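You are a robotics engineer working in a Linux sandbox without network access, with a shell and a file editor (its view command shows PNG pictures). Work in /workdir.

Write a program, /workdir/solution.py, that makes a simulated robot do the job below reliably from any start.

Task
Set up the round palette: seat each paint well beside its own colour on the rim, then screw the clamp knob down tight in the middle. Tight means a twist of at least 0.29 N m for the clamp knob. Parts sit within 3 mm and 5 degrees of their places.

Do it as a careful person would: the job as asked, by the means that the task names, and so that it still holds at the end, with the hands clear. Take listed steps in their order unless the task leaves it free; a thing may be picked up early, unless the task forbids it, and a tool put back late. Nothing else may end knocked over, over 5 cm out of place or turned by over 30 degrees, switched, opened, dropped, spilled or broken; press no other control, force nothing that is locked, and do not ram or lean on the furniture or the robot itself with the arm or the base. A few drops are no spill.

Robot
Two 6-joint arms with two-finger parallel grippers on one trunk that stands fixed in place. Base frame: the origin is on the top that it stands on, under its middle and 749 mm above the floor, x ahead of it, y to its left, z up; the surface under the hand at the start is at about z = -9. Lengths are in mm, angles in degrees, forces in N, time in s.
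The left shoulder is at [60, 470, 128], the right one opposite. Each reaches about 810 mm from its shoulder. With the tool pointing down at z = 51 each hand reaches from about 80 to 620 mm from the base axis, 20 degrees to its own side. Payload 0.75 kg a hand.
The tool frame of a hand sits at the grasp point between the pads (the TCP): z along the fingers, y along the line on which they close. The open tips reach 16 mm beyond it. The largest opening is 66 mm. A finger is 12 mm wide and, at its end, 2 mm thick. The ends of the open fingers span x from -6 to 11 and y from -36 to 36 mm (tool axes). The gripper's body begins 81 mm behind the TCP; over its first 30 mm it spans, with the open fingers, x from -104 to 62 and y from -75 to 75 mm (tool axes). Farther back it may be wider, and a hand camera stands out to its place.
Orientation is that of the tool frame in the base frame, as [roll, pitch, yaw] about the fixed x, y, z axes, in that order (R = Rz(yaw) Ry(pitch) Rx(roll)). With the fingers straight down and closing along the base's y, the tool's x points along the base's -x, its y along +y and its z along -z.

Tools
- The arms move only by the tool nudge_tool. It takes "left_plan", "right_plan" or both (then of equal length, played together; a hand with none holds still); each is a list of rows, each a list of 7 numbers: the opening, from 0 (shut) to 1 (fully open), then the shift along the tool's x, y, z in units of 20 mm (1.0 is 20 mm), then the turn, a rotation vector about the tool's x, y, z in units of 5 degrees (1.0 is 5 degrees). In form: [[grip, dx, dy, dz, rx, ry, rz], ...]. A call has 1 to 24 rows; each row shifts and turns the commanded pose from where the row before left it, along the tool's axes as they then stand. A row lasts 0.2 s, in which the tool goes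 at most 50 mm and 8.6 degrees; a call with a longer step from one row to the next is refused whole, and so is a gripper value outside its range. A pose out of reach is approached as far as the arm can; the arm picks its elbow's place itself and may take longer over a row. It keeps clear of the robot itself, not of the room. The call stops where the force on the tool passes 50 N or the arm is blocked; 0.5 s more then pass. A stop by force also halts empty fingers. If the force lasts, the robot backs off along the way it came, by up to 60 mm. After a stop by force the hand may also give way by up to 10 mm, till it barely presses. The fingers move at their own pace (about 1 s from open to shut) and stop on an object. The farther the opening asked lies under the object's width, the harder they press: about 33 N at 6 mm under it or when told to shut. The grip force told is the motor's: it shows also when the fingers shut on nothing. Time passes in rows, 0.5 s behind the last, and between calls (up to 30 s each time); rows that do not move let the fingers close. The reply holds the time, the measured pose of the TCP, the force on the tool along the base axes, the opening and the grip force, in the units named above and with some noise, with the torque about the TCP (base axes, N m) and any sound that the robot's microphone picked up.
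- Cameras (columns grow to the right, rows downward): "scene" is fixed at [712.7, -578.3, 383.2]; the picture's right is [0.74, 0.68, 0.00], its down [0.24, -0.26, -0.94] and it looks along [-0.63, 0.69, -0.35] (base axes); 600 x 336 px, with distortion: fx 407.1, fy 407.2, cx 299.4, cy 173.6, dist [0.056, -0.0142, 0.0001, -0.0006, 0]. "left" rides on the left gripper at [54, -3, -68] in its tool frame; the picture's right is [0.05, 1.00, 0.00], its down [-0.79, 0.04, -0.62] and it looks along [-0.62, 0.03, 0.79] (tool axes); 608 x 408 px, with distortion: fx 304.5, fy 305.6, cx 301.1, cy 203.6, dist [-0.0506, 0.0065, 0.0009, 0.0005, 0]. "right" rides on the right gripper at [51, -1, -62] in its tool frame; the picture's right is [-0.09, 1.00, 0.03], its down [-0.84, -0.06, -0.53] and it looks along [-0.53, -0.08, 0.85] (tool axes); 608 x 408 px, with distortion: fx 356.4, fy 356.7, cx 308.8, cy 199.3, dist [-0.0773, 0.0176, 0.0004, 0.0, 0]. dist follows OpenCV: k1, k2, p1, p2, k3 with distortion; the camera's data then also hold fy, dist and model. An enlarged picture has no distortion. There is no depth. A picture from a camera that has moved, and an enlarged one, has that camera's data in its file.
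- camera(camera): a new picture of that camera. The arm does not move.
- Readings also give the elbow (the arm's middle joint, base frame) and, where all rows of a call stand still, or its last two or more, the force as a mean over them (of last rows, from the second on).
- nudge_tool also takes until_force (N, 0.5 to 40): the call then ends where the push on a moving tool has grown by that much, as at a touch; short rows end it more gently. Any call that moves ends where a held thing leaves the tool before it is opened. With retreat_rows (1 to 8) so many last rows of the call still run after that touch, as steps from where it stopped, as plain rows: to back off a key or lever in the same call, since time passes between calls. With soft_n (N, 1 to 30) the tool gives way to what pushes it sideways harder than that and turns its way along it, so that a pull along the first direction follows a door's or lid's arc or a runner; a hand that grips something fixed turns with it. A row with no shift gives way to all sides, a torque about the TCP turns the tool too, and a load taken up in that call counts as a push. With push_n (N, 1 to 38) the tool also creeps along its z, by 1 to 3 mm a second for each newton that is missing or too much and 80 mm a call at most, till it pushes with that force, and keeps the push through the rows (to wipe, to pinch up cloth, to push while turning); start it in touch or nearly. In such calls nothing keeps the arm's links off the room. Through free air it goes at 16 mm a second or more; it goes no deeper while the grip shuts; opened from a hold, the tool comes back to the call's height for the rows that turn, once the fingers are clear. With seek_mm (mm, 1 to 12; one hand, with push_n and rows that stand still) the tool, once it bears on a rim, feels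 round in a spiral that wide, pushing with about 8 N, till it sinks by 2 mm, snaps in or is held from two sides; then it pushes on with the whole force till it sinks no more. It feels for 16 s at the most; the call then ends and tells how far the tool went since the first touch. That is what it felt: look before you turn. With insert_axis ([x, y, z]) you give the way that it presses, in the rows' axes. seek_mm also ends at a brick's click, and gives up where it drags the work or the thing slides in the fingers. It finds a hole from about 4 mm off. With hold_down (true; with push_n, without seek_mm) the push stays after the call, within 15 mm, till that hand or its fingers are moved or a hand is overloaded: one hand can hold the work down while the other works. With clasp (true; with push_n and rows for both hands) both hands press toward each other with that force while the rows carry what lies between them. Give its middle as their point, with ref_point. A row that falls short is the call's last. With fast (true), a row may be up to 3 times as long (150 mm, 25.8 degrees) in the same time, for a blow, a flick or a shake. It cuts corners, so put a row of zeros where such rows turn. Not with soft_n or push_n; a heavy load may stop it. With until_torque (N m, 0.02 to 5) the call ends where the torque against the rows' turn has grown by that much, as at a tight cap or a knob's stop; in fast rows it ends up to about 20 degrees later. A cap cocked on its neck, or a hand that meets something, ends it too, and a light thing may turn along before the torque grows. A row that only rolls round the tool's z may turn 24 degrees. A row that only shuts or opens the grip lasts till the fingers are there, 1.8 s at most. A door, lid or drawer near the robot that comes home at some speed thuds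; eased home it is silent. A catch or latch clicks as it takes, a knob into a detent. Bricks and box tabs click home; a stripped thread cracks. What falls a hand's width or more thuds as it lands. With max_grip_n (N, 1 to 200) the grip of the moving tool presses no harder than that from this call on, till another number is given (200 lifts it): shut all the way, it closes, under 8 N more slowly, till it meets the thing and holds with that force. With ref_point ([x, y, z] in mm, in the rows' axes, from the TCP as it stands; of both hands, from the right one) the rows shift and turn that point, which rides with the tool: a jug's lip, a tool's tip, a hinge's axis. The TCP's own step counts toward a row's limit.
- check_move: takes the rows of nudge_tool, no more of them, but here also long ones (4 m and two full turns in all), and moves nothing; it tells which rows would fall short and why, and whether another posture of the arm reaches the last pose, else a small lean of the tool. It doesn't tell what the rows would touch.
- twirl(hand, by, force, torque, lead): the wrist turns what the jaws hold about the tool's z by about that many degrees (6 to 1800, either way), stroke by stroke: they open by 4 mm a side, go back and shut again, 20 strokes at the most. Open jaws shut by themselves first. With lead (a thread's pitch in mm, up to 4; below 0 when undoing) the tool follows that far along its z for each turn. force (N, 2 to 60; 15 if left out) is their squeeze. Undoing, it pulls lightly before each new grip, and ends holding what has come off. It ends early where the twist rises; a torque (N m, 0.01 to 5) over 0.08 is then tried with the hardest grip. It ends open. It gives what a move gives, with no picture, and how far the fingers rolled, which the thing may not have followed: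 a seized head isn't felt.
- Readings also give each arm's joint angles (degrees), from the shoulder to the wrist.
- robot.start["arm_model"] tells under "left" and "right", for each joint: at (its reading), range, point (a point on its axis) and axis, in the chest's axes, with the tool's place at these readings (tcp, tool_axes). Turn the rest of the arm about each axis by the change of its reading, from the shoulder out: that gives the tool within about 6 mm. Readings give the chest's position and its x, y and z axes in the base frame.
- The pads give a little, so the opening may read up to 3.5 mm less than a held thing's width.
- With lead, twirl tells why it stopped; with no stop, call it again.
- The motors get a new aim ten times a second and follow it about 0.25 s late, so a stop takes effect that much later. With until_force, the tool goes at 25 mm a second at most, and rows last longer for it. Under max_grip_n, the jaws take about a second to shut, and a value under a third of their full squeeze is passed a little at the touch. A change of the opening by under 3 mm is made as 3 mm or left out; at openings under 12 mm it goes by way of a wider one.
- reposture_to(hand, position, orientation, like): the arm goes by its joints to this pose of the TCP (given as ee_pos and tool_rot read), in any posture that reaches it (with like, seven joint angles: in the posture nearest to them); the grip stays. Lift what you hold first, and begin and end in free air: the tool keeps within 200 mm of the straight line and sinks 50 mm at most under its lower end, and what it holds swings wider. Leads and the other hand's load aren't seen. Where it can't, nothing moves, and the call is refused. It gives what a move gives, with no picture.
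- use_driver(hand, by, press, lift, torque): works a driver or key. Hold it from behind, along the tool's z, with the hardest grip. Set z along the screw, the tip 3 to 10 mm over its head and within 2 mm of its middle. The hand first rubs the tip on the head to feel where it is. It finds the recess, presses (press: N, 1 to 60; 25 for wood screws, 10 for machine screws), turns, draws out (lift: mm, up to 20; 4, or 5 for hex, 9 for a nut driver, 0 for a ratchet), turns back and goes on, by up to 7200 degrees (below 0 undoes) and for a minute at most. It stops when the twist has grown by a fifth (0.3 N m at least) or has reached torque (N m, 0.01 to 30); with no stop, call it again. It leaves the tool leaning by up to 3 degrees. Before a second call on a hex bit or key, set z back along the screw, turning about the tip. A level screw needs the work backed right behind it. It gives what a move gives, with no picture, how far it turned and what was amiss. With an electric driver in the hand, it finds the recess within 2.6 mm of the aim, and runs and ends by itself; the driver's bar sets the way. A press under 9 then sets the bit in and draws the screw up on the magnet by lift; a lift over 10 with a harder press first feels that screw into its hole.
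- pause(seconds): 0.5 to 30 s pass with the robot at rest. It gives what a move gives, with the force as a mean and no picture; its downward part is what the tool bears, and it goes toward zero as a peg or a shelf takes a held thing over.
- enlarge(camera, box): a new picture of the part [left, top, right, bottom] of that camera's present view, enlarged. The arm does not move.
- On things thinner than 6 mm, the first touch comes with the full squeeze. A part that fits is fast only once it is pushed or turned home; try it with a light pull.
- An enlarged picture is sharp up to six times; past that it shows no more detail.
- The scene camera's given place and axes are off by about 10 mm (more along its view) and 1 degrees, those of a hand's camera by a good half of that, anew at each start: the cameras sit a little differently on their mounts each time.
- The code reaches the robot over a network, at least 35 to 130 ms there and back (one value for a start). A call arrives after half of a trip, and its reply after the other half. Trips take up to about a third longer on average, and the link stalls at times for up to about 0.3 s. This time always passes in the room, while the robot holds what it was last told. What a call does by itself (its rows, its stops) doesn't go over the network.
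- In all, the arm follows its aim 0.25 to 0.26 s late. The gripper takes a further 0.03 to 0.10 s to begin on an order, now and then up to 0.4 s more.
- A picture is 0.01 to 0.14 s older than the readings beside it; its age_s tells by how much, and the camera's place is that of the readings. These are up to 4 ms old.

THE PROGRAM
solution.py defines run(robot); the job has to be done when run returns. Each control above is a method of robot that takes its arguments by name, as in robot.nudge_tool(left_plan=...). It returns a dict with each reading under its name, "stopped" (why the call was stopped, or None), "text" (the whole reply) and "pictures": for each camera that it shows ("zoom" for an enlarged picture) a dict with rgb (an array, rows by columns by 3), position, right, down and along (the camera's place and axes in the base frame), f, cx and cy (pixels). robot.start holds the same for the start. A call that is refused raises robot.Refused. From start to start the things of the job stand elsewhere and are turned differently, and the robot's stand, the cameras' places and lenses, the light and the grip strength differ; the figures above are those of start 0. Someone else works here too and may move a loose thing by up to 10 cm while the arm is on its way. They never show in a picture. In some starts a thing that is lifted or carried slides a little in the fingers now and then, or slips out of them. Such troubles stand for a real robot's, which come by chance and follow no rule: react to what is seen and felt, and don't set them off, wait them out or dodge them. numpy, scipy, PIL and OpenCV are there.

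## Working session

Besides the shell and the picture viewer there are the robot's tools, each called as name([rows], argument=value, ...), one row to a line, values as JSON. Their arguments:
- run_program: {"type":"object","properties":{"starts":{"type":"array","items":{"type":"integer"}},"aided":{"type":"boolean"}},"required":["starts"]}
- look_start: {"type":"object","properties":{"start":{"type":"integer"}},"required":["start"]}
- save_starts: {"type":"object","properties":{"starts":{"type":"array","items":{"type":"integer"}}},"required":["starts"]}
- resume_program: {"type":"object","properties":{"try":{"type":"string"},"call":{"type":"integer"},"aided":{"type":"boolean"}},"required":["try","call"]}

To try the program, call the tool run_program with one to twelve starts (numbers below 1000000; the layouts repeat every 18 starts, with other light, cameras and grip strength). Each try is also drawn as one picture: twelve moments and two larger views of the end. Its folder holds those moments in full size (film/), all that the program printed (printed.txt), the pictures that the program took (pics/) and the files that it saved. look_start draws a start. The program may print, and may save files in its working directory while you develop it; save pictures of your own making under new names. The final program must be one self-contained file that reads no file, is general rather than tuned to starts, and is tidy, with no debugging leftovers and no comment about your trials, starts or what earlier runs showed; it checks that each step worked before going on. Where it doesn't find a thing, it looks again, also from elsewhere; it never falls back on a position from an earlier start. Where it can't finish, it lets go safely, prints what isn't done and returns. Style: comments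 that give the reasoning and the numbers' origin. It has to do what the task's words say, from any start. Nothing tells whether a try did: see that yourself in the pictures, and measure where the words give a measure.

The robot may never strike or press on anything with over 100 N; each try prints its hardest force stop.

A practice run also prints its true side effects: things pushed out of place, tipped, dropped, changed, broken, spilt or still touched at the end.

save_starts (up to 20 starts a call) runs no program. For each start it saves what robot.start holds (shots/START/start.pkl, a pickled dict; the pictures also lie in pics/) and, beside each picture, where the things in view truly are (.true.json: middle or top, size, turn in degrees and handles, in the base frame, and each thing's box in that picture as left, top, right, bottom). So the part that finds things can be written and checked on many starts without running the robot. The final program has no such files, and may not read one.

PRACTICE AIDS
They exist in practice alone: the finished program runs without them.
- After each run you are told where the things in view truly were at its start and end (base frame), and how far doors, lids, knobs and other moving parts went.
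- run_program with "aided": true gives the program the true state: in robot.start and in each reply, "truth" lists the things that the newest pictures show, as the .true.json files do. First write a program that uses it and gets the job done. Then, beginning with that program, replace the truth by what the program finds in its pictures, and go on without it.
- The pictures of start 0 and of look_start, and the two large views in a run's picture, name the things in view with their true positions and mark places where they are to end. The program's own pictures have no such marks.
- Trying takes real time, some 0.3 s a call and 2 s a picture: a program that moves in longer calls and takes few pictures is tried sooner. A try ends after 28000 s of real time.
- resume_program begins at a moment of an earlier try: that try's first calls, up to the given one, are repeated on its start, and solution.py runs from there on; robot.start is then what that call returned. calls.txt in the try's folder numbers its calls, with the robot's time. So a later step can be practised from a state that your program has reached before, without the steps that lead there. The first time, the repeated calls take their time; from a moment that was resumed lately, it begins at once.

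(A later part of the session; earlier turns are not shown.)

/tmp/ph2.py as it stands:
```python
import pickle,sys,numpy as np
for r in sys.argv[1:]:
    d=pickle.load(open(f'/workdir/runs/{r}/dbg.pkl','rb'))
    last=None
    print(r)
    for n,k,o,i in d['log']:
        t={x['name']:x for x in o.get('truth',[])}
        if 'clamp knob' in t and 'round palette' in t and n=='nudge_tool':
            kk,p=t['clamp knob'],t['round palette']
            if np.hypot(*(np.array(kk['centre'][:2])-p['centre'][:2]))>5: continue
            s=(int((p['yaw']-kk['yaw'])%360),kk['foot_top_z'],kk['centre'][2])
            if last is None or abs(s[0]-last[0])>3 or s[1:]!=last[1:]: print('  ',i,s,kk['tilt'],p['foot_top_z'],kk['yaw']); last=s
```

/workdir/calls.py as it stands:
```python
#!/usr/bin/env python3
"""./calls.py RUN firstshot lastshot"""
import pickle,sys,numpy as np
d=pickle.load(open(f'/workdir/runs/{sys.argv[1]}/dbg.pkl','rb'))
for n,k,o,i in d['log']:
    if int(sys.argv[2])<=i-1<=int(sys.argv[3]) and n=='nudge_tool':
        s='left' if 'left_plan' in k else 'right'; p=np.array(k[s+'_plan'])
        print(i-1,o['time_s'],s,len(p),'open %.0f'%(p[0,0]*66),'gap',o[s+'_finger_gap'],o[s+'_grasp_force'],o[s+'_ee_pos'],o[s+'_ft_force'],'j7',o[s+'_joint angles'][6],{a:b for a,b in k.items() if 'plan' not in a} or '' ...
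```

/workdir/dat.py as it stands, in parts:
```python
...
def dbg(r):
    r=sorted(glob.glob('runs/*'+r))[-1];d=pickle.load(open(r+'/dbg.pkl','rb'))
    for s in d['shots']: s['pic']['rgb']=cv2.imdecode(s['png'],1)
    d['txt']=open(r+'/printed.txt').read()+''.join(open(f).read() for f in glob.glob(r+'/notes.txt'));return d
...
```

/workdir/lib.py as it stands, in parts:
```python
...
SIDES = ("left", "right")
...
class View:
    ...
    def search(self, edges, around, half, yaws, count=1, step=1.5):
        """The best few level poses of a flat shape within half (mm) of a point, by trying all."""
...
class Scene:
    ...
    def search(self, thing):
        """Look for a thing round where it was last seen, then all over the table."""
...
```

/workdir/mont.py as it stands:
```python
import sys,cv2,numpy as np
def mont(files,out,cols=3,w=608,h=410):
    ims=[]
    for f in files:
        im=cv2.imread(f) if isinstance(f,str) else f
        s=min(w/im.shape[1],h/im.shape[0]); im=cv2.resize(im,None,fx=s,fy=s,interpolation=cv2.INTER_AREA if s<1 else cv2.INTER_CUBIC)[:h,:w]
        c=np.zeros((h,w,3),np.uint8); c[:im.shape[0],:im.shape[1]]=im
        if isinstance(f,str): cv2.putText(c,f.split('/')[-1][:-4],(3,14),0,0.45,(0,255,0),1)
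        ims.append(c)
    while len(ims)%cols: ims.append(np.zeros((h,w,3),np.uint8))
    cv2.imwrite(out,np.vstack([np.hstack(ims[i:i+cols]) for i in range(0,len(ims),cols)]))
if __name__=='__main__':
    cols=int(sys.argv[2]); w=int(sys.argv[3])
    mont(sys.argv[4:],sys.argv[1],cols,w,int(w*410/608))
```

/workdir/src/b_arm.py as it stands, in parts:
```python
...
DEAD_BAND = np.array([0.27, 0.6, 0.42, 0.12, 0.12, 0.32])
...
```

```bash
cd /workdir && for s in 5 6; do echo == $s; awk '/== the clamp/{p=1} p' runs/044_start$s/notes.txt | grep -v "  palette" | cut -c1-170 | head -44; done; grep calibrated runs/044_start[56]/notes.txt | cut -c1-200
```

```text
== 5
[91] == the clamp knob right 0.35 [ 1.0  1.7 26.1] lean 0.00 pocket None spare 337.76 81.60
[92]   spot the clamp knob [-3.5  2.9 -6.5  0.6 -0.2 -0.0] 1.00 1.00 5
[93]   spot the clamp knob [-0.2  0.4 -1.9  0.2  0.1 -0.0] 1.00 1.00 4
[93]   at [ 0.5 -0.5  0.7 -0.3 -0.4  0.2] [ 1.3 -0.3  3.1]
[94]   held [ 0.1  0.1 -0.2  0.0  0.0 -0.0] 0.97 0.77 27.70 [-0.2 -0.3 -5.7]
[95]   held [ 0.3  0.5 -0.7  0.0  0.0  0.0] 0.98 0.77 27.70 [-3.3 -8.1 -0.2]
[96]   held [ 0.1  0.2 -0.2  0.0  0.0 -0.0] 0.93 0.77 27.70 [ 3.4  8.1 -2.1]
[96]   K 0 8 [-2.1  1.0  8.3] 0.09 [ 3.4  8.1 -2.1]
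[97]   held [-0.1 -0.1  0.1  0.0  0.0  0.0] 0.93 0.77 27.70 [ 4.6 11.2 -0.8]
[97]   K 0 3 [-2.1 -0.1  5.0] 0.30 [ 4.6 11.2 -0.8]
[98]   held [-0.1 -0.2  0.2  0.0  0.0 -0.0] 0.98 0.77 27.70 [0.2 0.3 4.0]
[98]   K 0 -4 [ 0.9  0.2 -0.9] 0.28 [0.2 0.3 4.0]
[99]   held [-0.0 -0.2  0.4  0.0 -0.0 -0.0] 0.92 0.77 27.70 [6.3 8.6 8.5]
[99]   K seek [-0.2 -1.0 -0.9] None
[100]   held [ 0.3  0.4 -0.1  0.0  0.0 -0.0] 0.93 0.77 27.70 [ -5.0 -10.5  -6.9]
[100]   K 1 8 [ 1.1  0.3 -1.0] 1.63 [ -5.0 -10.5  -6.9]
[101]   held [ 0.0  0.0 -0.1  0.0  0.0 -0.0] 0.95 0.77 27.70 [ 5.4 10.0 -6.0]
[101]   K 1 3 [ 1.1  0.3 -1.1] 0.85 [ 5.4 10.0 -6.0]
[102]   held [-0.2 -0.2  0.1  0.0  0.0  0.0] 0.98 0.77 27.70 [ 7.3 11.6 -5.1]
[102]   K 1 -4 [ 1.0  0.4 -1.0] 0.12 [ 7.3 11.6 -5.1]
[103]   held [-0.3 -0.6  0.6  0.0 -0.0 -0.0] 0.93 0.77 27.70 [-0.2  0.6  9.6]
[103]   K seek [ 1.3 -0.2 -0.8] None
[104]   held [ 0.3  0.7 -0.4  0.0  0.0  0.0] 0.95 0.77 27.70 [-3.5 -8.6  1.4]
[104]   K 2 8 [ 1.3  0.4 -1.2] 1.11 [-3.5 -8.6  1.4]
[105]   held [-0.1 -0.0  0.1  0.0  0.0  0.0] 0.95 0.77 27.40 [ 5.7 11.2  0.4]
[105]   K 2 3 [ 1.2  0.4 -1.2] 0.44 [ 5.7 11.2  0.4]
[106]   held [-0.1 -0.1  0.1  0.0  0.0  0.0] 0.95 0.77 27.40 [0.6 1.9 8.4]
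[106]   K 2 -4 [ 1.2  0.4 -1.1] 0.13 [0.6 1.9 8.4]
[107]   held [-0.2 -0.2  0.3  0.0  0.0  0.0] 0.93 0.77 27.40 [6.1 8.7 7.3]
[107]   K seek [-0.2 -1.3 -1.0] None
[108]   held [ 0.3  0.3 -0.3  0.0  0.0 -0.0] 0.95 0.77 27.40 [ -4.5 -11.1  -8.4]
[108]   K 3 8 [ 1.3  0.4 -1.3] 2.06 [ -4.5 -11.1  -8.4]
[109]   held [-0.0 -0.0 -0.0  0.0  0.0 -0.0] 0.93 0.77 27.40 [ 6.8 13.5 -7.3]
[109]   K 3 3 [ 1.4  0.4 -1.3] 0.67 [ 6.8 13.5 -7.3]
[110]   held [-0.1 -0.2  0.2  0.0  0.0  0.0] 0.93 0.77 27.40 [ 5.9 10.1 -3.6]
[110]   K 3 -4 [ 1.3  0.4 -1.1] 0.03 [ 5.9 10.1 -3.6]
[111]   held [-0.2 -0.7  0.5 -0.0 -0.0 -0.0] 0.97 0.77 27.40 [ 5.1 10.3  8.2]
[111]   K seek [ 0.1 -0.7 -0.7] None
[111] TROUBLE the knob does not drop onto the stud
[111]   away [117.0, -79.0] [94.0, -97.0]
[123]   spot the clamp knob [-280.2  -70.4  -35.3   -4.0    1.5    1.3] 0.62 1.00 3
[131] TROUBLE neither hand can bring the clamp knob from [-29.0 -66.0] to its place
[131]   away [117.0, -79.0] [117.0, -79.0]
[139] TROUBLE neither hand can bring the clamp knob from [-29.0 -66.0] to its place
== 6
[89] == the clamp knob right 0.05 [ 1.7  1.0 25.9] lean 0.00 pocket None spare 368.78 75.68
[90]   spot the clamp knob [-0.7  0.2 -4.2  0.4 -0.1 -0.0] 1.00 1.00 6
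[91]   spot the clamp knob [-0.0  0.0 -1.4  0.5 -0.1  0.0] 1.00 1.00 5
[91]   at [ 0.1  0.4 -0.9  0.3 -0.0  0.0] [-0.5  1.6  2.5]
[92]   held [ 0.4  0.5  0.3  0.0 -0.0  0.0] 0.98 0.74 26.70 [ 0.1  0.2 -5.1]
[93]   held [ 0.5  0.3 -0.6  0.0 -0.0 -0.0] 0.90 0.74 26.70 [-0.9 -4.7  0.1]
[94]   held [ 0.4  0.1 -0.4  0.0  0.0 -0.0] 0.88 0.74 26.70 [ 3.4 12.6 -1.3]
[94]   K 0 8 [-1.5  2.3  5.2] 0.21 [ 3.4 12.6 -1.3]
[95]   held [ 0.0 -0.0 -0.0  0.0  0.0 -0.0] 0.86 0.74 26.70 [ 3.2 12.1 -0.6]
[95]   K 0 3 [ 0.3 -0.1  3.3] 0.13 [ 3.2 12.1 -0.6]
[96]   held [-0.4 -0.1  0.4  0.0 -0.0  0.0] 0.90 0.74 26.70 [-0.7 -1.2  2.0]
[96]   K 0 -4 [ 1.1  0.6 -0.8] 0.09 [-0.7 -1.2  2.0]
[97]   held [-0.3 -0.1  0.3  0.0 -0.0  0.0] 0.95 0.74 26.70 [ 3.3 10.4  8.9]
[97]   K seek [ 0.2 -1.3 -0.8] None
[98]   held [ 0.5  0.3 -0.4  0.0  0.0 -0.0] 0.86 0.74 26.70 [ -1.8 -10.2  -1.4]
[98]   K 1 8 [-0.4 -2.9  4.6] 1.18 [ -1.8 -10.2  -1.4]
[99]   held [-0.4 -0.1  0.4  0.0 -0.0  0.0] 0.93 0.74 26.70 [ 2.5 11.9 -1.3]
[99]   K 1 3 [ 1.0 -0.9  2.0] 0.29 [ 2.5 11.9 -1.3]
[100]   held [ 0.5  0.1 -0.5  0.0  0.0 -0.0] 0.83 0.74 26.70 [-0.1 -1.4  3.6]
[100]   K 1 -4 [-1.6 -0.4 -0.2] 0.27 [-0.1 -1.4  3.6]
[101]   held [ 0.4  0.3  0.7  0.0 -0.0  0.0] 0.95 0.72 26.70 [-3.6 -2.6  9.6]
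[101]   K seek [-0.7 -0.7 -0.8] None
[102]   held [ 0.7  0.3 -0.5  0.0  0.0 -0.0] 0.81 0.73 26.70 [-2.3 -7.0 -1.0]
[102]   K 2 8 [-0.6  2.0  2.1] 0.78 [-2.3 -7.0 -1.0]
[103]   held [-0.1 -0.0  0.0  0.0  0.0 -0.0] 0.81 0.73 26.70 [ 3.3 12.2 -1.2]
[103]   K 2 3 [0.5 3.1 4.1] 0.27 [ 3.3 12.2 -1.2]
[104]   held [-0.6 -0.2  0.4  0.0 -0.0  0.0] 0.93 0.73 26.70 [-0.6 -5.5  4.5]
[104]   K 2 -4 [ 1.1 -0.3 -0.8] 0.15 [-0.6 -5.5  4.5]
[105]   held [-0.4 -0.1  0.3  0.0 -0.0  0.0] 0.97 0.73 26.70 [2.6 9.9 8.5]
[105]   K seek [-0.7 -1.1 -0.7] None
[106]   held [ 0.3  0.2 -0.2  0.0 -0.0  0.0] 0.80 0.73 26.70 [-2.4 -7.7 -0.8]
[106]   K 3 8 [0.7 0.5 3.8] 1.22 [-2.4 -7.7 -0.8]
[107]   held [ 0.6  0.1 -0.6 -0.0  0.0 -0.1] 0.83 0.73 26.70 [ 3.4 12.4 -1.4]
[107]   K 3 3 [-1.7  0.3  2.0] 0.17 [ 3.4 12.4 -1.4]
[108]   held [ 0.2  0.2  0.6  0.0 -0.0  0.0] 0.92 0.73 26.70 [ 2.7 11.6 -0.4]
[108]   K 3 -4 [1.4 0.1 0.0] 0.62 [ 2.7 11.6 -0.4]
[109]   held [-0.0  0.0 -0.0  0.0 -0.0  0.0] 0.93 0.73 26.70 [2.1 8.7 8.4]
[109]   K seek [-0.1 -1.6 -0.5] None
[109] TROUBLE the knob does not drop onto the stud
[109]   away [358.0, -77.0] [358.0, -73.0]
[110]   spot the clamp knob [-0.6  0.6 -3.0  1.7 -0.1 -0.0] 1.00 1.00 21
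[111] == the clamp knob right 0.03 [ 1.7  1.0 25.9] lean 0.00 pocket None spare 370.23 89.63
[112]   spot the clamp knob [ 0.4  0.1 -1.3  0.5 -0.1  0.0] 1.00 1.00 6
[113]   spot the clamp knob [ 0.2  0.0 -1.2  0.5 -0.2 -0.0] 1.00 1.00 4
runs/044_start5/notes.txt:[17] calibrated 8 [257.8  -8.9  16.5   0.0   0.0  23.1] 187.75 0.42 [ 0.4 -0.0 -0.1 -0.2 -1.2 -0.9] [ 1.0  0.1 -0.1 -1.7 -0.8  2.7]
runs/044_start6/notes.txt:[17] calibrated 8 [195.6   8.1  20.8   0.0   0.0  -2.0] 208.05 15.51 [-3.1  1.2 -7.1  2.3  4.9  9.4] [ -2.8  -2.0  -1.4   3.8   5.5 -18.0]
runs/044_start6/notes.txt:[35] calibrated 8 [174.6  26.3  17.6   0.0   0.0 -14.4] 182.31 0.45 [-0.1 -0.1  0.1  0.5  0.3  0.8] [ 0.3 -0.1  0.1 -1.9  1.4 -1.9]
```

```bash
cd /workdir && for f in runs/0{20,21,22,23,24,32,44}_start*/notes.txt; do echo "$f $(grep calibrated $f | tail -1 | sed 's/.*\] \([0-9.]*\) [0-9.]* \[.*\] \[.*/\1/')"; grep -E "K [0-9] -4|K seek" $f | head -4 | sed 's/stopped in row.*/SANK/' | cut -c1-80;  grep -E "   knob " $f | head -1 | cut -c1-60; done 2>/dev/null | grep -v "^$" | head -90; python3 /tmp/ph2.py 044_start5 044_start6 | head -50 | cut -c1-70
```

```text
runs/020_start17/notes.txt 180.60
runs/021_start17/notes.txt 180.64
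runs/021_start2/notes.txt 175.96
[119]   knob [ -0.3   0.5 -11.5] 0.19 0.60 -23.90
runs/022_start13/notes.txt 192.54
[86]   K seek [ 0.3 -0.8 -2.8] .7, 0.0, 56.9, 4.2, 81.1, -3.7]
[87]   knob [ 0.8 -0.1 -3.5] 0.97 0.87 21.52
runs/022_start2/notes.txt 176.12
[88]   K seek [-0.6 -1.3 -2.4] 6.9, 0.0, 68.4, 2.9, 60.8, -8.7]
[89]   knob [ 0.8  0.2 -2.9] 0.94 1.00 -23.03
runs/022_start7/notes.txt 199.40
[108]   knob [-0.5  0.4 -2.7] 0.95 0.98 -12.12
runs/022_start9/notes.txt 187.05
runs/023_start13/notes.txt 192.28
runs/023_start9/notes.txt 187.29
[78]   K 0 -4 [ 0.1 -0.1 -3.4] 0.20 [ 1.0 -2.0  5.7]
[79]   knob [ 0.7  0.3 -3.3] 1.00 0.77 -13.40
runs/024_start13/notes.txt 192.53
[85]   K 0 -4 [-0.9  1.1  0.6] 0.53 [0.5 0.2 4.4]
[86]   K seek [-0.2 -1.1 -2.7] None
[87]   knob [ 0.5 -0.6 -3.5] 0.96 0.96 21.59
runs/024_start2/notes.txt 175.77
[78]   K 0 -4 [ 1.9 -0.4 -2.4] 0.29 [0.7 4.9 4.8]
[79]   knob [ 1.0 -0.1 -2.5] 0.94 1.00 -24.35
runs/024_start7/notes.txt 199.39
[101]   K 0 -4 [ 0.1 -0.1 -2.4] 0.23 [2.9 6.0 5.5]
[102]   knob [ 0.6  0.2 -3.0] 0.95 0.84 -14.10
runs/024_start9/notes.txt 186.98
[86]   K 0 -4 [-1.0 -0.0  0.1] 0.38 [ 1.0 -1.0  8.7]
[87]   K seek [-0.3  0.8 -3.5] SANK
[88]   knob [ 0.3 -0.1 -3.5] 0.92 0.79 -14.80
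runs/032_start2/notes.txt 176.15
[24]   K 0 -4 [-1.6  0.2  1.0] 0.88 [-0.4  0.7  4.9]
[25]   K seek [-0.5 -1.6 -2.0] None
[26]   knob [ 1.1  0.1 -2.2] 0.83 1.00 -22.64
runs/032_start9/notes.txt 187.08
[24]   K 0 -4 [-2.5  1.1  0.6] 0.68 [ 0.3 -4.7 10.5]
[25]   K seek [-0.1  0.2 -2.9] None
[26]   knob [ 0.9  0.0 -3.3] 0.98 0.78 -14.20
runs/044_start3/notes.txt 196.65
[78]   K 0 -4 [-0.7 -0.1  0.1] 0.23 [-0.3 -3.2  1.8]
[79]   K seek [-0.6 -0.6 -3.3] SANK
runs/044_start5/notes.txt 187.75
[98]   K 0 -4 [ 0.9  0.2 -0.9] 0.28 [0.2 0.3 4.0]
[99]   K seek [-0.2 -1.0 -0.9] None
[102]   K 1 -4 [ 1.0  0.4 -1.0] 0.12 [ 7.3 11.6 -5.1]
[103]   K seek [ 1.3 -0.2 -0.8] None
runs/044_start6/notes.txt 182.31
[96]   K 0 -4 [ 1.1  0.6 -0.8] 0.09 [-0.7 -1.2  2.0]
[97]   K seek [ 0.2 -1.3 -0.8] None
[100]   K 1 -4 [-1.6 -0.4 -0.2] 0.27 [-0.1 -1.4  3.6]
[101]   K seek [-0.7 -0.7 -0.8] None
runs/044_start8/notes.txt 180.05
[81]   K 0 -4 [-0.4 -0.6  0.5] 0.57 [-1.1  2.3  6.0]
[82]   K seek [-0.6  1.3 -1.9] None
044_start5
   95 (94, [42.0, 66.0], 54.0) 2 [-9.0, 39.0] 169.0
   96 (94, [47.0, 70.0], 59.0) 0 [-9.0, 39.0] 169.0
   97 (94, [44.0, 67.0], 55.0) 1 [-9.0, 39.0] 169.0
   98 (95, [38.0, 60.0], 49.0) 0 [-9.0, 39.0] 168.0
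   99 (102, [38.0, 60.0], 49.0) 0 [-9.0, 39.0] 166.0
   100 (100, [38.0, 61.0], 50.0) 1 [-9.0, 41.0] 168.0
   101 (100, [38.0, 61.0], 49.0) 0 [-9.0, 40.0] 167.0
   102 (100, [38.0, 60.0], 49.0) 0 [-9.0, 39.0] 167.0
   103 (106, [38.0, 60.0], 49.0) 0 [-9.0, 39.0] 166.0
   106 (107, [37.0, 60.0], 49.0) 0 [-9.0, 39.0] 165.0
   107 (113, [37.0, 60.0], 49.0) 0 [-9.0, 39.0] 163.0
   108 (110, [38.0, 62.0], 50.0) 1 [-10.0, 42.0] 166.0
   109 (110, [38.0, 61.0], 49.0) 0 [-9.0, 40.0] 165.0
   110 (111, [38.0, 60.0], 49.0) 0 [-9.0, 39.0] 165.0
   111 (115, [37.0, 60.0], 49.0) 0 [-9.0, 39.0] 164.0
   112 (118, [47.0, 72.0], 59.0) 2 [-1.0, 52.0] 166.0
   112 (118, [47.0, 72.0], 60.0) 2 [-1.0, 52.0] 166.0
   112 (117, [47.0, 72.0], 59.0) 2 [-2.0, 53.0] 164.0
044_start6
   93 (314, [47.0, 70.0], 58.0) 1 [-5.0, 41.0] -27.0
   94 (314, [46.0, 68.0], 57.0) 0 [-5.0, 41.0] -27.0
   95 (314, [44.0, 67.0], 55.0) 0 [-5.0, 41.0] -27.0
   96 (314, [40.0, 62.0], 51.0) 0 [-5.0, 41.0] -27.0
   98 (313, [45.0, 68.0], 57.0) 0 [-5.0, 41.0] -27.0
   99 (314, [42.0, 65.0], 54.0) 1 [-5.0, 41.0] -28.0
   100 (314, [40.0, 64.0], 52.0) 1 [-5.0, 41.0] -28.0
   101 (311, [40.0, 62.0], 51.0) 0 [-5.0, 41.0] -24.0
   102 (314, [43.0, 65.0], 54.0) 0 [-5.0, 41.0] -27.0
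   103 (313, [45.0, 68.0], 56.0) 1 [-5.0, 41.0] -26.0
   104 (314, [40.0, 62.0], 51.0) 0 [-5.0, 41.0] -27.0
   106 (314, [44.0, 67.0], 55.0) 0 [-5.0, 41.0] -28.0
   107 (314, [43.0, 66.0], 54.0) 1 [-5.0, 41.0] -28.0
   108 (314, [40.0, 63.0], 51.0) 2 [-5.0, 41.0] -28.0
   109 (310, [40.0, 62.0], 51.0) 1 [-5.0, 41.0] -27.0
   115 (312, [44.0, 68.0], 56.0) 2 [-5.0, 41.0] -29.0
   116 (313, [47.0, 69.0], 58.0) 0 [-5.0, 41.0] -30.0
   117 (313, [47.0, 70.0], 58.0) 1 [-5.0, 41.0] -30.0
   118 (313, [41.0, 63.0], 52.0) 1 [-5.0, 41.0] -30.0
   119 (311, [40.0, 62.0], 51.0) 0 [-5.0, 41.0] -27.0
   120 (311, [46.0, 68.0], 57.0) 0 [-5.0, 41.0] -28.0
   121 (311, [43.0, 65.0], 54.0) 0 [-5.0, 41.0] -28.0
   122 (311, [41.0, 63.0], 52.0) 1 [-5.0, 41.0] -28.0
   125 (309, [40.0, 69.0], 55.0) 7 [-5.0, 41.0] -27.0
   126 (309, [39.0, 68.0], 53.0) 7 [-5.0, 41.0] -27.0
   127 (316, [39.0, 65.0], 52.0) 4 [-5.0, 41.0] -34.0
   128 (315, [50.0, 75.0], 62.0) 3 [-5.0, 41.0] -33.0
   129 (315, [43.0, 69.0], 56.0) 3 [-5.0, 41.0] -33.0
   130 (313, [40.0, 62.0], 51.0) 0 [-5.0, 41.0] -31.0
   132 (323, [48.0, 72.0], 60.0) 3 [-2.0, 56.0] -76.0
```

```bash
cd /workdir
grep -n "==\|TROUBLE" runs/044_start5/notes.txt | cut -c1-150 | head -12; awk '/== the scarlet/{p++} p==1' runs/044_start5/notes.txt | grep -v "  palette" | cut -c1-140 | head -40; cat src/e_find.py | sed -n 95,140p
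```

```text
14:[17] == the gamboge well left 16.42 [23.0 -6.6  9.3] lean 12.00 pocket 4 spare 227.64 38.71
51:[31] == the ultramarine well right 16.35 [23.0  3.3  9.3] lean 0.00 pocket 1 spare 245.98 26.47
74:[40] == the scarlet well left 15.17 [23.0  0.1 10.7] lean 12.00 pocket 5 spare 257.82 42.68
109:[53] TROUBLE the scarlet well does not go into its pocket
114:[55] == the scarlet well left 15.18 [23.0  0.1 10.7] lean 12.00 pocket 5 spare 255.93 42.88
138:[64] == the permanent rose well right 4.34 [23.0 -3.3  9.3] lean 0.00 pocket 0 spare 196.58 39.84
163:[73] == the phthalo blue well left 2.31 [23.0  3.3  9.3] lean 0.00 pocket 2 spare 118.13 131.48
189:[82] == the lemon yellow well right 2.23 [23.0 -3.3  9.3] lean 0.00 pocket 3 spare 303.20 130.98
216:[91] == the clamp knob right 0.35 [ 1.0  1.7 26.1] lean 0.00 pocket None spare 337.76 81.60
274:[111] TROUBLE the knob does not drop onto the stud
293:[131] TROUBLE neither hand can bring the clamp knob from [-29.0 -66.0] to its place
311:[139] TROUBLE neither hand can bring the clamp knob from [-29.0 -66.0] to its place
[40] == the scarlet well left 15.17 [23.0  0.1 10.7] lean 12.00 pocket 5 spare 257.82 42.68
[41]   spot the scarlet well [-5.5 -0.3  1.7 -0.6  0.5  0.3] 0.98 1.00 2
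[42]   spot the scarlet well [ 0.0  0.3  0.3 -0.5  0.3 -0.0] 0.99 0.82 2
[42]   at [-0.1  0.6 -0.3 -0.1 -0.2 -0.0] [ 1.5 -0.5  3.6]
[43]   held [ 0.3  0.4  0.2 -0.0  0.0 -0.2] 0.98 0.53 2.80 [-0.1  0.9 -5.5]
[44]   held [ 0.0  0.1  0.0 -0.0  0.0 -0.1] 0.94 0.53 2.80 [-5.1  9.1 -0.9]
[45]   held [ 0.0 -0.0 -0.0 -0.0  0.0  0.0] 0.99 0.53 2.80 [-5.7 10.1 -1.2]
[45]   OFF 1 [ 0.3  1.2 -1.7  0.4  0.5  0.2]
[46]   held [ 0.0 -0.0 -0.0 -0.0  0.0  0.0] 0.99 0.53 2.80 [ 2.1 -3.3  2.6]
[46]   OFF 2 [ 5.1 -2.1  3.0 -0.5 -0.9  0.3]
[47]   held [-0.0 -0.0 -0.1 -0.0  0.0  0.0] 0.99 0.53 2.80 [  6.2 -11.7  -1.3]
[47]   OFF 3 [ 3.5 -1.3  0.3 -0.4 -0.8  0.8]
[48]   held [-0.0  0.0  0.1 -0.0  0.0 -0.0] 0.97 0.53 2.80 [-8.4 11.7  0.2]
[48]   OFF 4 [ 4.1 -1.8  8.3 -0.9 -1.6  0.1]
[48]   DOWN 4.56 8.23
[49]   held [ 0.0  0.0 -0.0 -0.0  0.0 -0.0] 0.91 0.53 2.80 [ 3.4 -5.3  1.0]
[50]   held [ 0.0 -0.0 -0.0 -0.0  0.0  0.0] 0.98 0.53 2.80 [ 2.3 -5.9  0.8]
[50]   OFF 1 [ 0.4  0.2  0.0 -0.1 -0.4 -0.1]
[51]   held [ 0.0  0.0 -0.0 -0.0  0.0  0.0] 0.98 0.53 2.80 [ 0.2 -0.1  2.2]
[51]   OFF 2 [ 0.5  0.6  4.9 -0.1 -0.4 -0.2]
[52]   held [-0.0 -0.0 -0.0 -0.0  0.0  0.0] 0.96 0.53 2.80 [  6.8 -12.0  -2.0]
[52]   OFF 3 [0.6 1.4 1.8 0.2 0.0 0.4]
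[53]   held [-0.0 -0.0  0.1 -0.0  0.0  0.0] 0.97 0.53 2.80 [-7.0 12.4 -0.9]
[53]   OFF 4 [-0.2  2.0  6.5 -0.2 -0.7 -0.0]
[53]   DOWN 2.02 5.83
[53] TROUBLE the scarlet well does not go into its pocket
[54]   spot the scarlet well [ 1.1  0.7  2.1  0.2 -0.2 -0.2] 1.00 1.00 28
[55]   SITS the gamboge well [-0.3  0.0 -0.5  0.3 -0.0  0.3] 0.99 0.44 -0.35 36.72
[55]   SITS the ultramarine well [ 0.3 -0.1 -0.1 -0.2 -0.6  0.1] 0.97 0.37 0.18 -124.39
    def paint_in(well):
        colour = well_tint(view, kit, well)
        return colour if abs(colour) > 0.3 and hue_errors(colour).min() < 16 else None

    wells = []
    for guess in view.search(kit.well_strip[::2], around, half, np.arange(0, 360, 8), 1 + int(half / 20)):
        if paint_in(guess):
            found = fit_well(view, kit, guess, (8, 8, 6, 3, 3, 6))
            if found.support > 0.62 and found.shown > 0.55 and paint_in(found.frame):
                wells.append((found, paint_in(found.frame)))
    return distinct(wells)


def distinct(wells):
    """Of several sightings of one well, the best, with their chromas summed. Wells are over 32 mm apart."""
    kept = []
    for found, _ in sorted(wells, key=lambda well: -well[0].support * well[0].shown):
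        if all(distance(found.frame, other.frame) > 32 for other, _ in kept):
            kept.append((found, sum(colour for same, colour in wells if distance(same.frame, found.frame) <= 32)))
    return kept


def fit_knob(view, kit, guess, spread, pivot=np.eye(4)):
    found = view.fit(kit.knob(view.eye(guess)).moved(inverse(pivot)), guess @ pivot, spread)
    return found._replace(frame=found.frame @ inverse(pivot))


def find_knobs(view, kit, around, half):
    """What may be the knob within half (mm) of a point, the best first: dark discs with no colour."""
    disc = Edges.circle(kit.flange_radius, 0, np.arange(0, 360, 10), BRIGHT, -1)
    fits = []
    for guess in view.search(disc, around, half, [0], 1 + int(half / 20)):
        found = fit_knob(view, kit, guess, (6, 6, 4, 0.7, 0.7, 0.1))
        inside, outside = (colours_at(view, apply(found.frame, polar(kit.flange_radius * np.c_[radii], range(0, 360, 15))))
                           for radii in ([0.2, 0.5, 0.8], [1.3, 1.6]))
        if found.support > 0.55 and found.shown > 0.6 and len(inside) and len(outside):
            darkness = np.percentile(inside.max(1), 80) / np.median(outside.max(1))
            if darkness < 1 and np.median(np.abs(chroma(inside + 20))) < 0.25:
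                fits.append(found)
    return sorted(fits, key=lambda found: -found.support * found.shown)
```

```bash
cd /workdir && cat > offs.py <<'EOF'
#!/usr/bin/env python3
import sys,re,glob
for pat in sys.argv[1:]:
  for f in sorted(glob.glob(f'/workdir/runs/{pat}*/notes.txt')):
    cur=None
    for l in open(f):
        if '== the' in l and 'well' in l:
            m=re.search(r'(left|right).*lean ([\d.]+).*spare \S+ (\S+)',l); head='%s %s l%2.0f s%3.0f'%(f.split('/')[-2][:3]+f.split('/')[-2][9:].rjust(3),m[1][0],float(m[2]),float(m[3])); cur=''
        elif ' OFF ' in l:
            v=[float(x) for x in re.search(r'OFF \d \[(.*?)\]',l)[1].split()]; cur+=' |%3.0f%3.0f%3.0f'%tuple(v[:3])
        elif ' DOWN ' in l: print(head,cur,'=',' '.join(l.split()[-2:])); cur=''
EOF
chmod +x offs.py; ./offs.py 024 044; python3 - <<'EOF'
from dat import *
np.set_printoptions(suppress=True,linewidth=200,precision=2,floatmode='fixed')
d=dbg('044_start5')
nud=[(i,o) for n,k,o,i in d['log'] if n=='nudge_tool' and not (len(list(k.values())[0])<=2 and not np.any(np.array(list(k.values())[0])[:,1:]))]
for (i,o),m in zip(nud,d['moves']):
    if 45<=i<=48 or 50<=i<=53: print(i,m[0],'want',(m[4]-m[1]),'err',m[5]-m[4], 'slack0',m[2][:3])
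EOF
```

```text
024 13 r l12 s 75  | -2  1  2 |  1  1 -0 |  1  1  0 | -1  1  1 = 1.80 0.59
024 13 r l12 s 52  |  3 -2  3 | -0 -1  0 |  0  0 -3 |  0  0  2 = 0.31 1.33
024 13 l l 0 s 29  |  2 -1  1 | -3  2 -4 |  0  0 -0 | -0  0  2 = 0.71 1.47
024 13 l l 0 s 36  |  0  0  1 | -0  0 -0 |  1  0 -4 | -1 -0  1 = 0.97 -0.09
024 13 r l 0 s 38  | -1 -2 -2 | -2  0 -3 |  2  1 -2 |  0 -1  1 = 1.04 0.61
024 13 l l 0 s 76  | -1 -0 -1 | -1 -0  1 |  2  0 -0 |  0 -0  2 = 0.38 1.49
024  2 r l22 s 60  |  0 -0  1 |  1  0 -0 |  2  0 -4 |  0 -0  1 = 0.39 0.06
024  2 r l22 s 40  |  2 -2  3 | -0 -0  1 |  1 -1 -2 | -1 -1  2 = 1.19 1.01
024  2 r l 0 s 73  |  1  1 -1 | -0 -0  0 |  0 -0  1 | -1 -0  5 = 0.92 3.88
024  2 l l 0 s 80  |  3  0  1 | -1 -1 -0 |  1  1 -2 |  0  1  2 = 0.87 0.96
024  2 l l 0 s174  | -0 -0 -0 |  1 -1 -0 |  1 -0 -1 | -0 -1  1 = 0.75 0.32
024  2 l l 0 s115  | -0 -2 -2 | -0 -1  2 | -1 -1  3 | -1 -1  4 = 1.17 2.70
024  7 r l 0 s 35  | -0  1  0 |  0  0  0 |  1 -0 -4 |  1  0  1 = 1.17 0.15
024  7 r l 0 s124  | -0  0  1 |  0  0  0 | -0  1  0 | -0  0  1 = 0.56 0.17
024  7 l l 0 s 46  |  0  0  1 | -0 -0  0 |  1 -0 -3 |  0  0  1 = 0.33 0.62
024  7 l l 0 s184  |  0 -1 -0 | -1 -0 -1 |  1 -1 -2 | -1 -0  2 = 1.30 1.32
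024  7 r l 0 s 48  | -0  0 -2 | -1 -1 -2 |  1 -0  1 |  1  0  4 = 1.06 3.23
024  7 l l 0 s149  | -2 -1 -1 | -0  1  2 |  1  1  1 | -0  0  1 = 0.21 0.15
024  9 r l12 s110  | -2  2  1 | -0  0 -0 |  1 -0 -1 |  0 -1  2 = 0.87 0.80
024  9 r l12 s 34  |  1 -3  1 |  0 -2  1 |  1  0 -3 | -0 -0  2 = 0.55 0.96
024  9 l l12 s218  | -2  4  4 |  1  1  0 |  2 -0 -1 |  1  0  2 = 1.22 0.95
024  9 l l22 s100  | -0 -5  2 | -0  0 -0 |  1  0 -1 | -0  0  1 = 0.16 0.51
024  9 l l 0 s105  | -1  2 -0 |  0  0  1 |  0 -0 -0 | -0 -0  2 = 0.86 1.66
024  9 r l 0 s128  | -1  2  3 | -0  1  0 |  0  0  0 | -1 -0  4 = 1.13 2.59
044  3 l l 0 s157  | -1 -1  1 | -0 -1 -0 |  1  0 -1 | -0  0  2 = 0.60 0.93
044  3 r l 0 s 30  |  2 -1 -2 |  0 -1  1 |  1 -1  1 | -0 -0  4 = 0.64 3.43
044  3 l l 0 s152  | -2 -0  0 |  1  0  1 |  2 -0 -0 | -0 -0  1 = 0.61 0.10
044  3 r l 0 s142  | -1  0 -1 |  0  0 -0 |  1  0  0 |  0  1  1 = 0.89 -0.25
044  3 l l 0 s 50  |  3  2  1 | -1 -0 -2 |  0 -0 -2 | -0 -1  2 = 0.94 0.63
044  3 r l 0 s 83  |  1  3  3 |  0  2  0 |  1  0 -1 |  1  1  1 = 1.40 0.07
044  5 l l12 s 39  | -1  1 -4 | -0  1 -1 |  1  1  1 |  1  4  7 = 3.79 6.22
044  5 l l12 s 39  |  3  1  5 |  1 -0  0 |  1  0 -3 |  1  1  2 = 1.66 1.15
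044  5 r l 0 s 26  | -0 -0  0 |  0 -0 -0 |  1 -0 -3 |  1 -0  1 = 0.77 -0.09
044  5 l l12 s 43  |  0  1 -2 |  5 -2  3 |  4 -1  0 |  4 -2  8 = 4.56 8.23
044  5 l l12 s 43  |  0  0  0 |  0  1  5 |  1  1  2 | -0  2  6 = 2.02 5.83
044  5 l l12 s 43  |  2  0  1 |  2  0  1 |  1  0 -3 |  1  0  1 = 0.89 0.37
044  5 r l 0 s 40  |  1 -0 -0 | -1 -0 -1 |  1 -0 -3 |  1 -1  1 = 1.06 0.35
044  5 l l 0 s131  | -2 -2  0 |  1 -0  0 |  2 -0 -0 | -0 -0  1 = 0.38 0.47
044  5 r l 0 s131  | -2 -0  2 | -1  0  0 |  0  0 -0 |  0  0  1 = 0.21 -0.17
044  6 l l12 s205  |  0  1  1 | -0  0  0 |  1 -0 -0 |  0 -0  2 = 0.19 1.13
044  6 r l 0 s 32  |  2 -2 -0 | -0  1 -1 |  1  0 -4 |  1  1  2 = 1.95 1.00
044  6 r l 0 s138  | -0  3  2 | -0 -0  1 |  1 -0 -0 |  1  0  1 = 0.90 0.39
044  6 l l 0 s194  | -2 -2  1 | -0  1  0 |  0 -0  2 | -0 -0  1 = 0.49 0.56
044  6 l l 0 s 95  | -1 -0 -0 | -1  0  0 |  1 -0 -2 |  1  0  1 = 1.04 0.03
044  6 r l 0 s 76  |  3  0 -2 |  1  0  1 |  1  0 -0 |  0  0  3 = 0.55 2.00
044  8 l l12 s 35  |  1  1  1 |  1  0  2 |  1 -0 -2 |  1 -0  1 = 0.96 0.76
044  8 r l 0 s 72  |  1  0  0 |  0  0 -0 |  1 -0 -2 |  0 -1  1 = 1.14 0.45
044  8 r l 0 s188  | -0  1 -0 | -0 -1  1 |  2 -1 -1 | -0 -0  1 = 0.65 -0.12
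044  8 r l 0 s111  |  2 -4  3 | -1 -1  1 |  2  0 -1 |  0 -0  1 = 0.55 0.26
044  8 l l 0 s 42  | -1  3  3 | -1 -0 -2 |  2 -0 -1 |  0  0  1 = 0.40 0.11
044  8 l l 0 s 61  | -2 -2  2 | -0  0 -1 |  1  0 -1 |  0 -0  1 = 0.30 0.46
45 left want [ 0.32  1.04  0.24 -0.05 -2.29  0.54] err [-0.15  0.39 -0.39 -0.15  0.40  0.30] slack0 [0.27 0.60 0.42]
46 left want [ 0.07  0.00  1.50  0.25 -2.07 -0.48] err [-0.05 -0.10 -0.44  0.18 -0.59  0.07] slack0 [0.27 0.60 0.42]
47 left want [ 0.34 -1.22  2.84 -0.15 -0.62  0.11] err [-0.09 -0.06  0.02  0.08 -0.89  0.41] slack0 [0.32 0.70 0.86]
48 left want [ -1.85   9.44 -15.48   3.85  16.33  -0.93] err [-0.05 -0.82 -0.11  0.03 -0.86 -0.06] slack0 [ 0.36 -0.54  0.40]
50 left want [ 0.00  0.26  2.75  0.00 -2.53 -0.62] err [-0.05 -0.36  0.65 -0.05 -0.78  0.02] slack0 [0.27 0.60 0.42]
51 left want [ 0.00  0.74  0.45  0.16 -0.85 -0.04] err [-0.04 -0.80  0.45 -0.14 -0.03 -0.13] slack0 [0.27 0.60 0.42]
52 left want [ 0.31 -0.48  1.80  0.05 -1.02  0.38] err [-0.16 -0.33  0.16 -0.21  0.12  0.35] slack0 [ 0.31  1.40 -0.03]
53 left want [ -1.81   9.58 -15.40   4.16  15.07  -0.89] err [-0.12 -1.30  1.19 -0.21 -0.69 -0.17] slack0 [ 0.43 -0.27  0.26]
```

```bash
cd /workdir && python3 - <<'EOF'
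from dat import *
import glob
np.set_printoptions(suppress=True,linewidth=200,precision=2,floatmode='fixed')
for r in ['024_start2','024_start7','024_start9','024_start13','044_start3','044_start5','044_start6','044_start8']:
    d=dbg(r)
    for side in SIDES:
        M=[m for m in d['moves'] if m[0]==side]
        s0=np.array([m[2] for m in M]); s1=np.array([m[3] for m in M]); err=np.array([m[5]-m[4] for m in M]); want=np.array([m[4]-m[1] for m in M])
        clean=np.all(np.abs(np.abs(s0)-DEAD_BAND)<1e-6,1); nxt=np.r_[np.all(np.abs(s0[1:])<=DEAD_BAND+1e-6,1),False]
        ok=(np.all(np.abs(s0)<=DEAD_BAND+1e-6,1)&nxt)[:,None]&(np.abs(np.abs(s0)-DEAD_BAND)<1e-6)&(np.abs(want)>0.8)
        rev=ok&(s0*s1<0); same=ok&(s0*s1>0)
        band=[DEAD_BAND[j]-np.mean(err[rev[:,j],j]*np.sign(s1[rev[:,j],j]))/2 for j in range(6)]
        print(r,side[0],'band',np.array(band),'sd rev',np.array([np.std(err[rev[:,j],j]) for j in range(6)]),'sd same',np.array([np.std(err[same[:,j],j]) for j in range(6)]))
EOF
```

```text
024_start2 l band [0.23 0.47 0.47 0.00 0.08 0.33] sd rev [0.44 0.51 0.45 0.44 0.39 0.29] sd same [0.41 0.39 0.51 0.36 0.47 0.34]
024_start2 r band [0.15 0.43 0.38 0.34 0.12 0.16] sd rev [0.53 0.67 0.59 0.66 0.54 0.82] sd same [0.87 0.54 0.53 0.63 0.43 0.55]
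024_start7 l band [0.12 0.37 0.31 0.09 0.14 0.41] sd rev [0.46 0.55 0.48 0.62 0.28 0.51] sd same [0.58 0.36 0.41 0.45 0.34 0.25]
024_start7 r band [ 0.19  1.06 -0.50  0.07 -0.20  0.24] sd rev [ 0.58  7.19 10.28  0.39  3.68  0.49] sd same [0.54 0.31 0.42 0.60 0.31 0.28]
024_start9 l band [0.21 0.46 0.44 0.13 0.15 0.38] sd rev [0.41 0.43 0.35 0.41 0.23 0.38] sd same [ 0.46  0.30  0.43  0.44  0.23 15.21]
024_start9 r band [0.03 0.48 0.37 0.23 0.17 0.21] sd rev [0.70 0.46 0.42 0.46 0.25 0.58] sd same [0.76 0.24 0.32 0.50 0.26 0.40]
024_start13 l band [ 0.14  0.91 -0.55  0.13 -0.12  0.38] sd rev [0.52 4.79 7.28 0.48 2.07 0.35] sd same [0.49 0.39 0.47 0.38 0.28 0.31]
024_start13 r band [0.24 0.49 0.26 0.08 0.16 0.25] sd rev [0.31 0.55 0.57 0.30 0.48 0.53] sd same [0.86 0.55 0.74 0.62 0.37 0.33]
044_start3 l band [0.25 0.37 0.33 0.01 0.10 0.55] sd rev [0.31 0.54 0.40 0.37 0.40 0.85] sd same [0.66 0.23 0.42 0.39 0.32 0.31]
044_start3 r band [ 0.16  0.53  0.49 -0.01  0.17  0.11] sd rev [0.39 0.58 0.53 0.57 0.48 0.63] sd same [0.73 0.36 0.54 1.40 0.42 0.26]
044_start5 l band [0.14 0.51 0.46 0.11 0.14 0.50] sd rev [0.52 0.39 0.48 0.23 0.33 0.84] sd same [0.72 0.37 0.42 0.46 0.34 0.27]
044_start5 r band [ 0.09  0.45  0.44 -0.04  0.19  0.22] sd rev [0.61 0.38 0.37 0.26 0.34 0.60] sd same [0.35 0.76 0.78 0.26 1.20 0.20]
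044_start6 l band [0.21 0.41 0.28 0.19 0.11 0.53] sd rev [0.41 0.59 0.52 0.53 0.28 0.82] sd same [0.64 0.29 0.39 0.48 0.34 0.35]
044_start6 r band [0.12 0.42 0.41 0.00 0.07 0.11] sd rev [0.53 0.43 0.44 0.31 0.39 0.64] sd same [0.39 0.42 0.46 0.67 0.28 0.23]
044_start8 l band [0.14 0.50 0.34 0.31 0.12 0.30] sd rev [0.54 0.45 0.34 0.65 0.23 0.45] sd same [0.45 0.40 0.46 0.57 0.31 0.41]
044_start8 r band [ 0.06  0.34  0.37 -0.09  0.14  0.22] sd rev [0.70 0.55 0.34 0.29 0.32 0.36] sd same [0.71 0.29 0.32 0.30 0.25 0.26]
```

```bash
cd /workdir && cat > outl.py <<'EOF'
#!/usr/bin/env python3
from dat import *
import glob,sys
np.set_printoptions(suppress=True,linewidth=200,precision=0,floatmode='fixed')
for pat in sys.argv[1:]:
  for f in sorted(glob.glob(f'runs/{pat}*')):
    r=f[5:];d=dbg(r)
    for k,m in enumerate(d['moves']):
        if np.abs(m[5]-m[4]).max()>4: print(r,k,m[0],'from',m[1],'to',m[4],'err',m[5]-m[4],'rows',m[6],m[7])
    for n,k,o,i in d['log']:
        if n=='nudge_tool' and (o['stopped'] and 'sank' not in o['stopped'] or max(np.linalg.norm(o[s+'_ft_force']) for s in SIDES)>42): print(r,'shot',i-1,(o['stopped'] or '')[:110],o['left_ft_force'],o['right_ft_force'])
EOF
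chmod +x outl.py; ./outl.py 024 044_start3 044_start8
```

```text
024_start13 96 left from [ 40.  12. 109.   0.  59.  82.] to [ 60.  34.  69. -10.  76.  -5.] err [-17. -22.  32.   9.  -9.  76.] rows 21 [-2.  1.  0.]
024_start13 170 right from [  65.   42.   58.   -0.   80. -150.] to [65. 43. 56.  0. 81. 30.] err [   0.   -1.    2.   -0.   -2. -171.] rows 24 [1. 5. 1.]
024_start13 shot 67 stopped in row 5 (left hand): the held thing left the tool; the commanded pose is now the measured one [-1.7, 1.4, 0.1] [1.3, 1.1, 1.1]
024_start13 shot 93 stopped in row 3 (right hand): the torque grew by the amount asked; the commanded pose is now the measured one [1.1, -1.0, 1.6] [0.8, 5.1, 0.6]
024_start2 156 left from [ 63.  29.  82.   0.  69. 150.] to [ 63.  29.  82.  -0.  69. -30.] err [ -0.   1.  -1.   0.   1. 137.] rows 24 [ 2. -3.  1.]
024_start2 165 left from [ 62.  29.  82.   0.  69. 150.] to [ 63.  30.  80.  -0.  70. -30.] err [ -0.  -1.   2.   0.  -1. 164.] rows 24 [ 2. -2.  2.]
024_start2 shot 85 stopped in row 7 (left hand): the torque grew by the amount asked; the commanded pose is now the measured one [1.5, -2.7, 1.4] [0.9, 1.4, 1.3]
024_start2 shot 88 stopped in row 3 (left hand): the torque grew by the amount asked; the commanded pose is now the measured one [1.5, -1.8, 2.3] [0.0, -0.9, 0.3]
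024_start7 127 right from [ 71. -11. 138.  -0.  52.  12.] to [70. 39. 58. -0. 82. 10.] err [  1. -42.  62.  -0. -21.   0.] rows 13 [-0.  1. -0.]
024_start7 189 right from [  70.   38.   66.   -0.   76. -150.] to [69. 39. 64. -0. 78. 30.] err [   0.   -0.    1.   -0.   -1. -117.] rows 24 [-2. -3. -0.]
024_start7 226 right from [  69.   38.   67.    0.   76. -150.] to [69. 39. 64. -0. 76. 23.] err [   0.   -2.    3.    0.   -1. -168.] rows 24 [-2. -4.  0.]
024_start7 shot 92 stopped in row 5 (right hand): the held thing left the tool; the commanded pose is now the measured one [0.4, 0.1, 1.0] [-0.1, 1.0, -0.3]
024_start7 shot 108 stopped in row 9 (right hand): the torque grew by the amount asked; the commanded pose is now the measured one [0.9, -0.7, 1.0] [-2.4, -3.1, -0.4]
024_start7 shot 115 stopped in row 4 (right hand): the torque grew by the amount asked; the commanded pose is now the measured one [0.6, -0.6, 1.8] [-1.7, -4.3, 0.4]
024_start9 167 left from [ 75.  24.  90.  -0.  67. -30.] to [  75.   23.   92.   -0.   65. -157.] err [ 0.  0. -1. -0.  1. 76.] rows 17 [-1. -1.  0.]
024_start9 shot 93 stopped in row 8 (left hand): the torque grew by the amount asked; the commanded pose is now the measured one [-0.7, -1.1, 0.2] [-0.9, -0.5, 0.0]
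```

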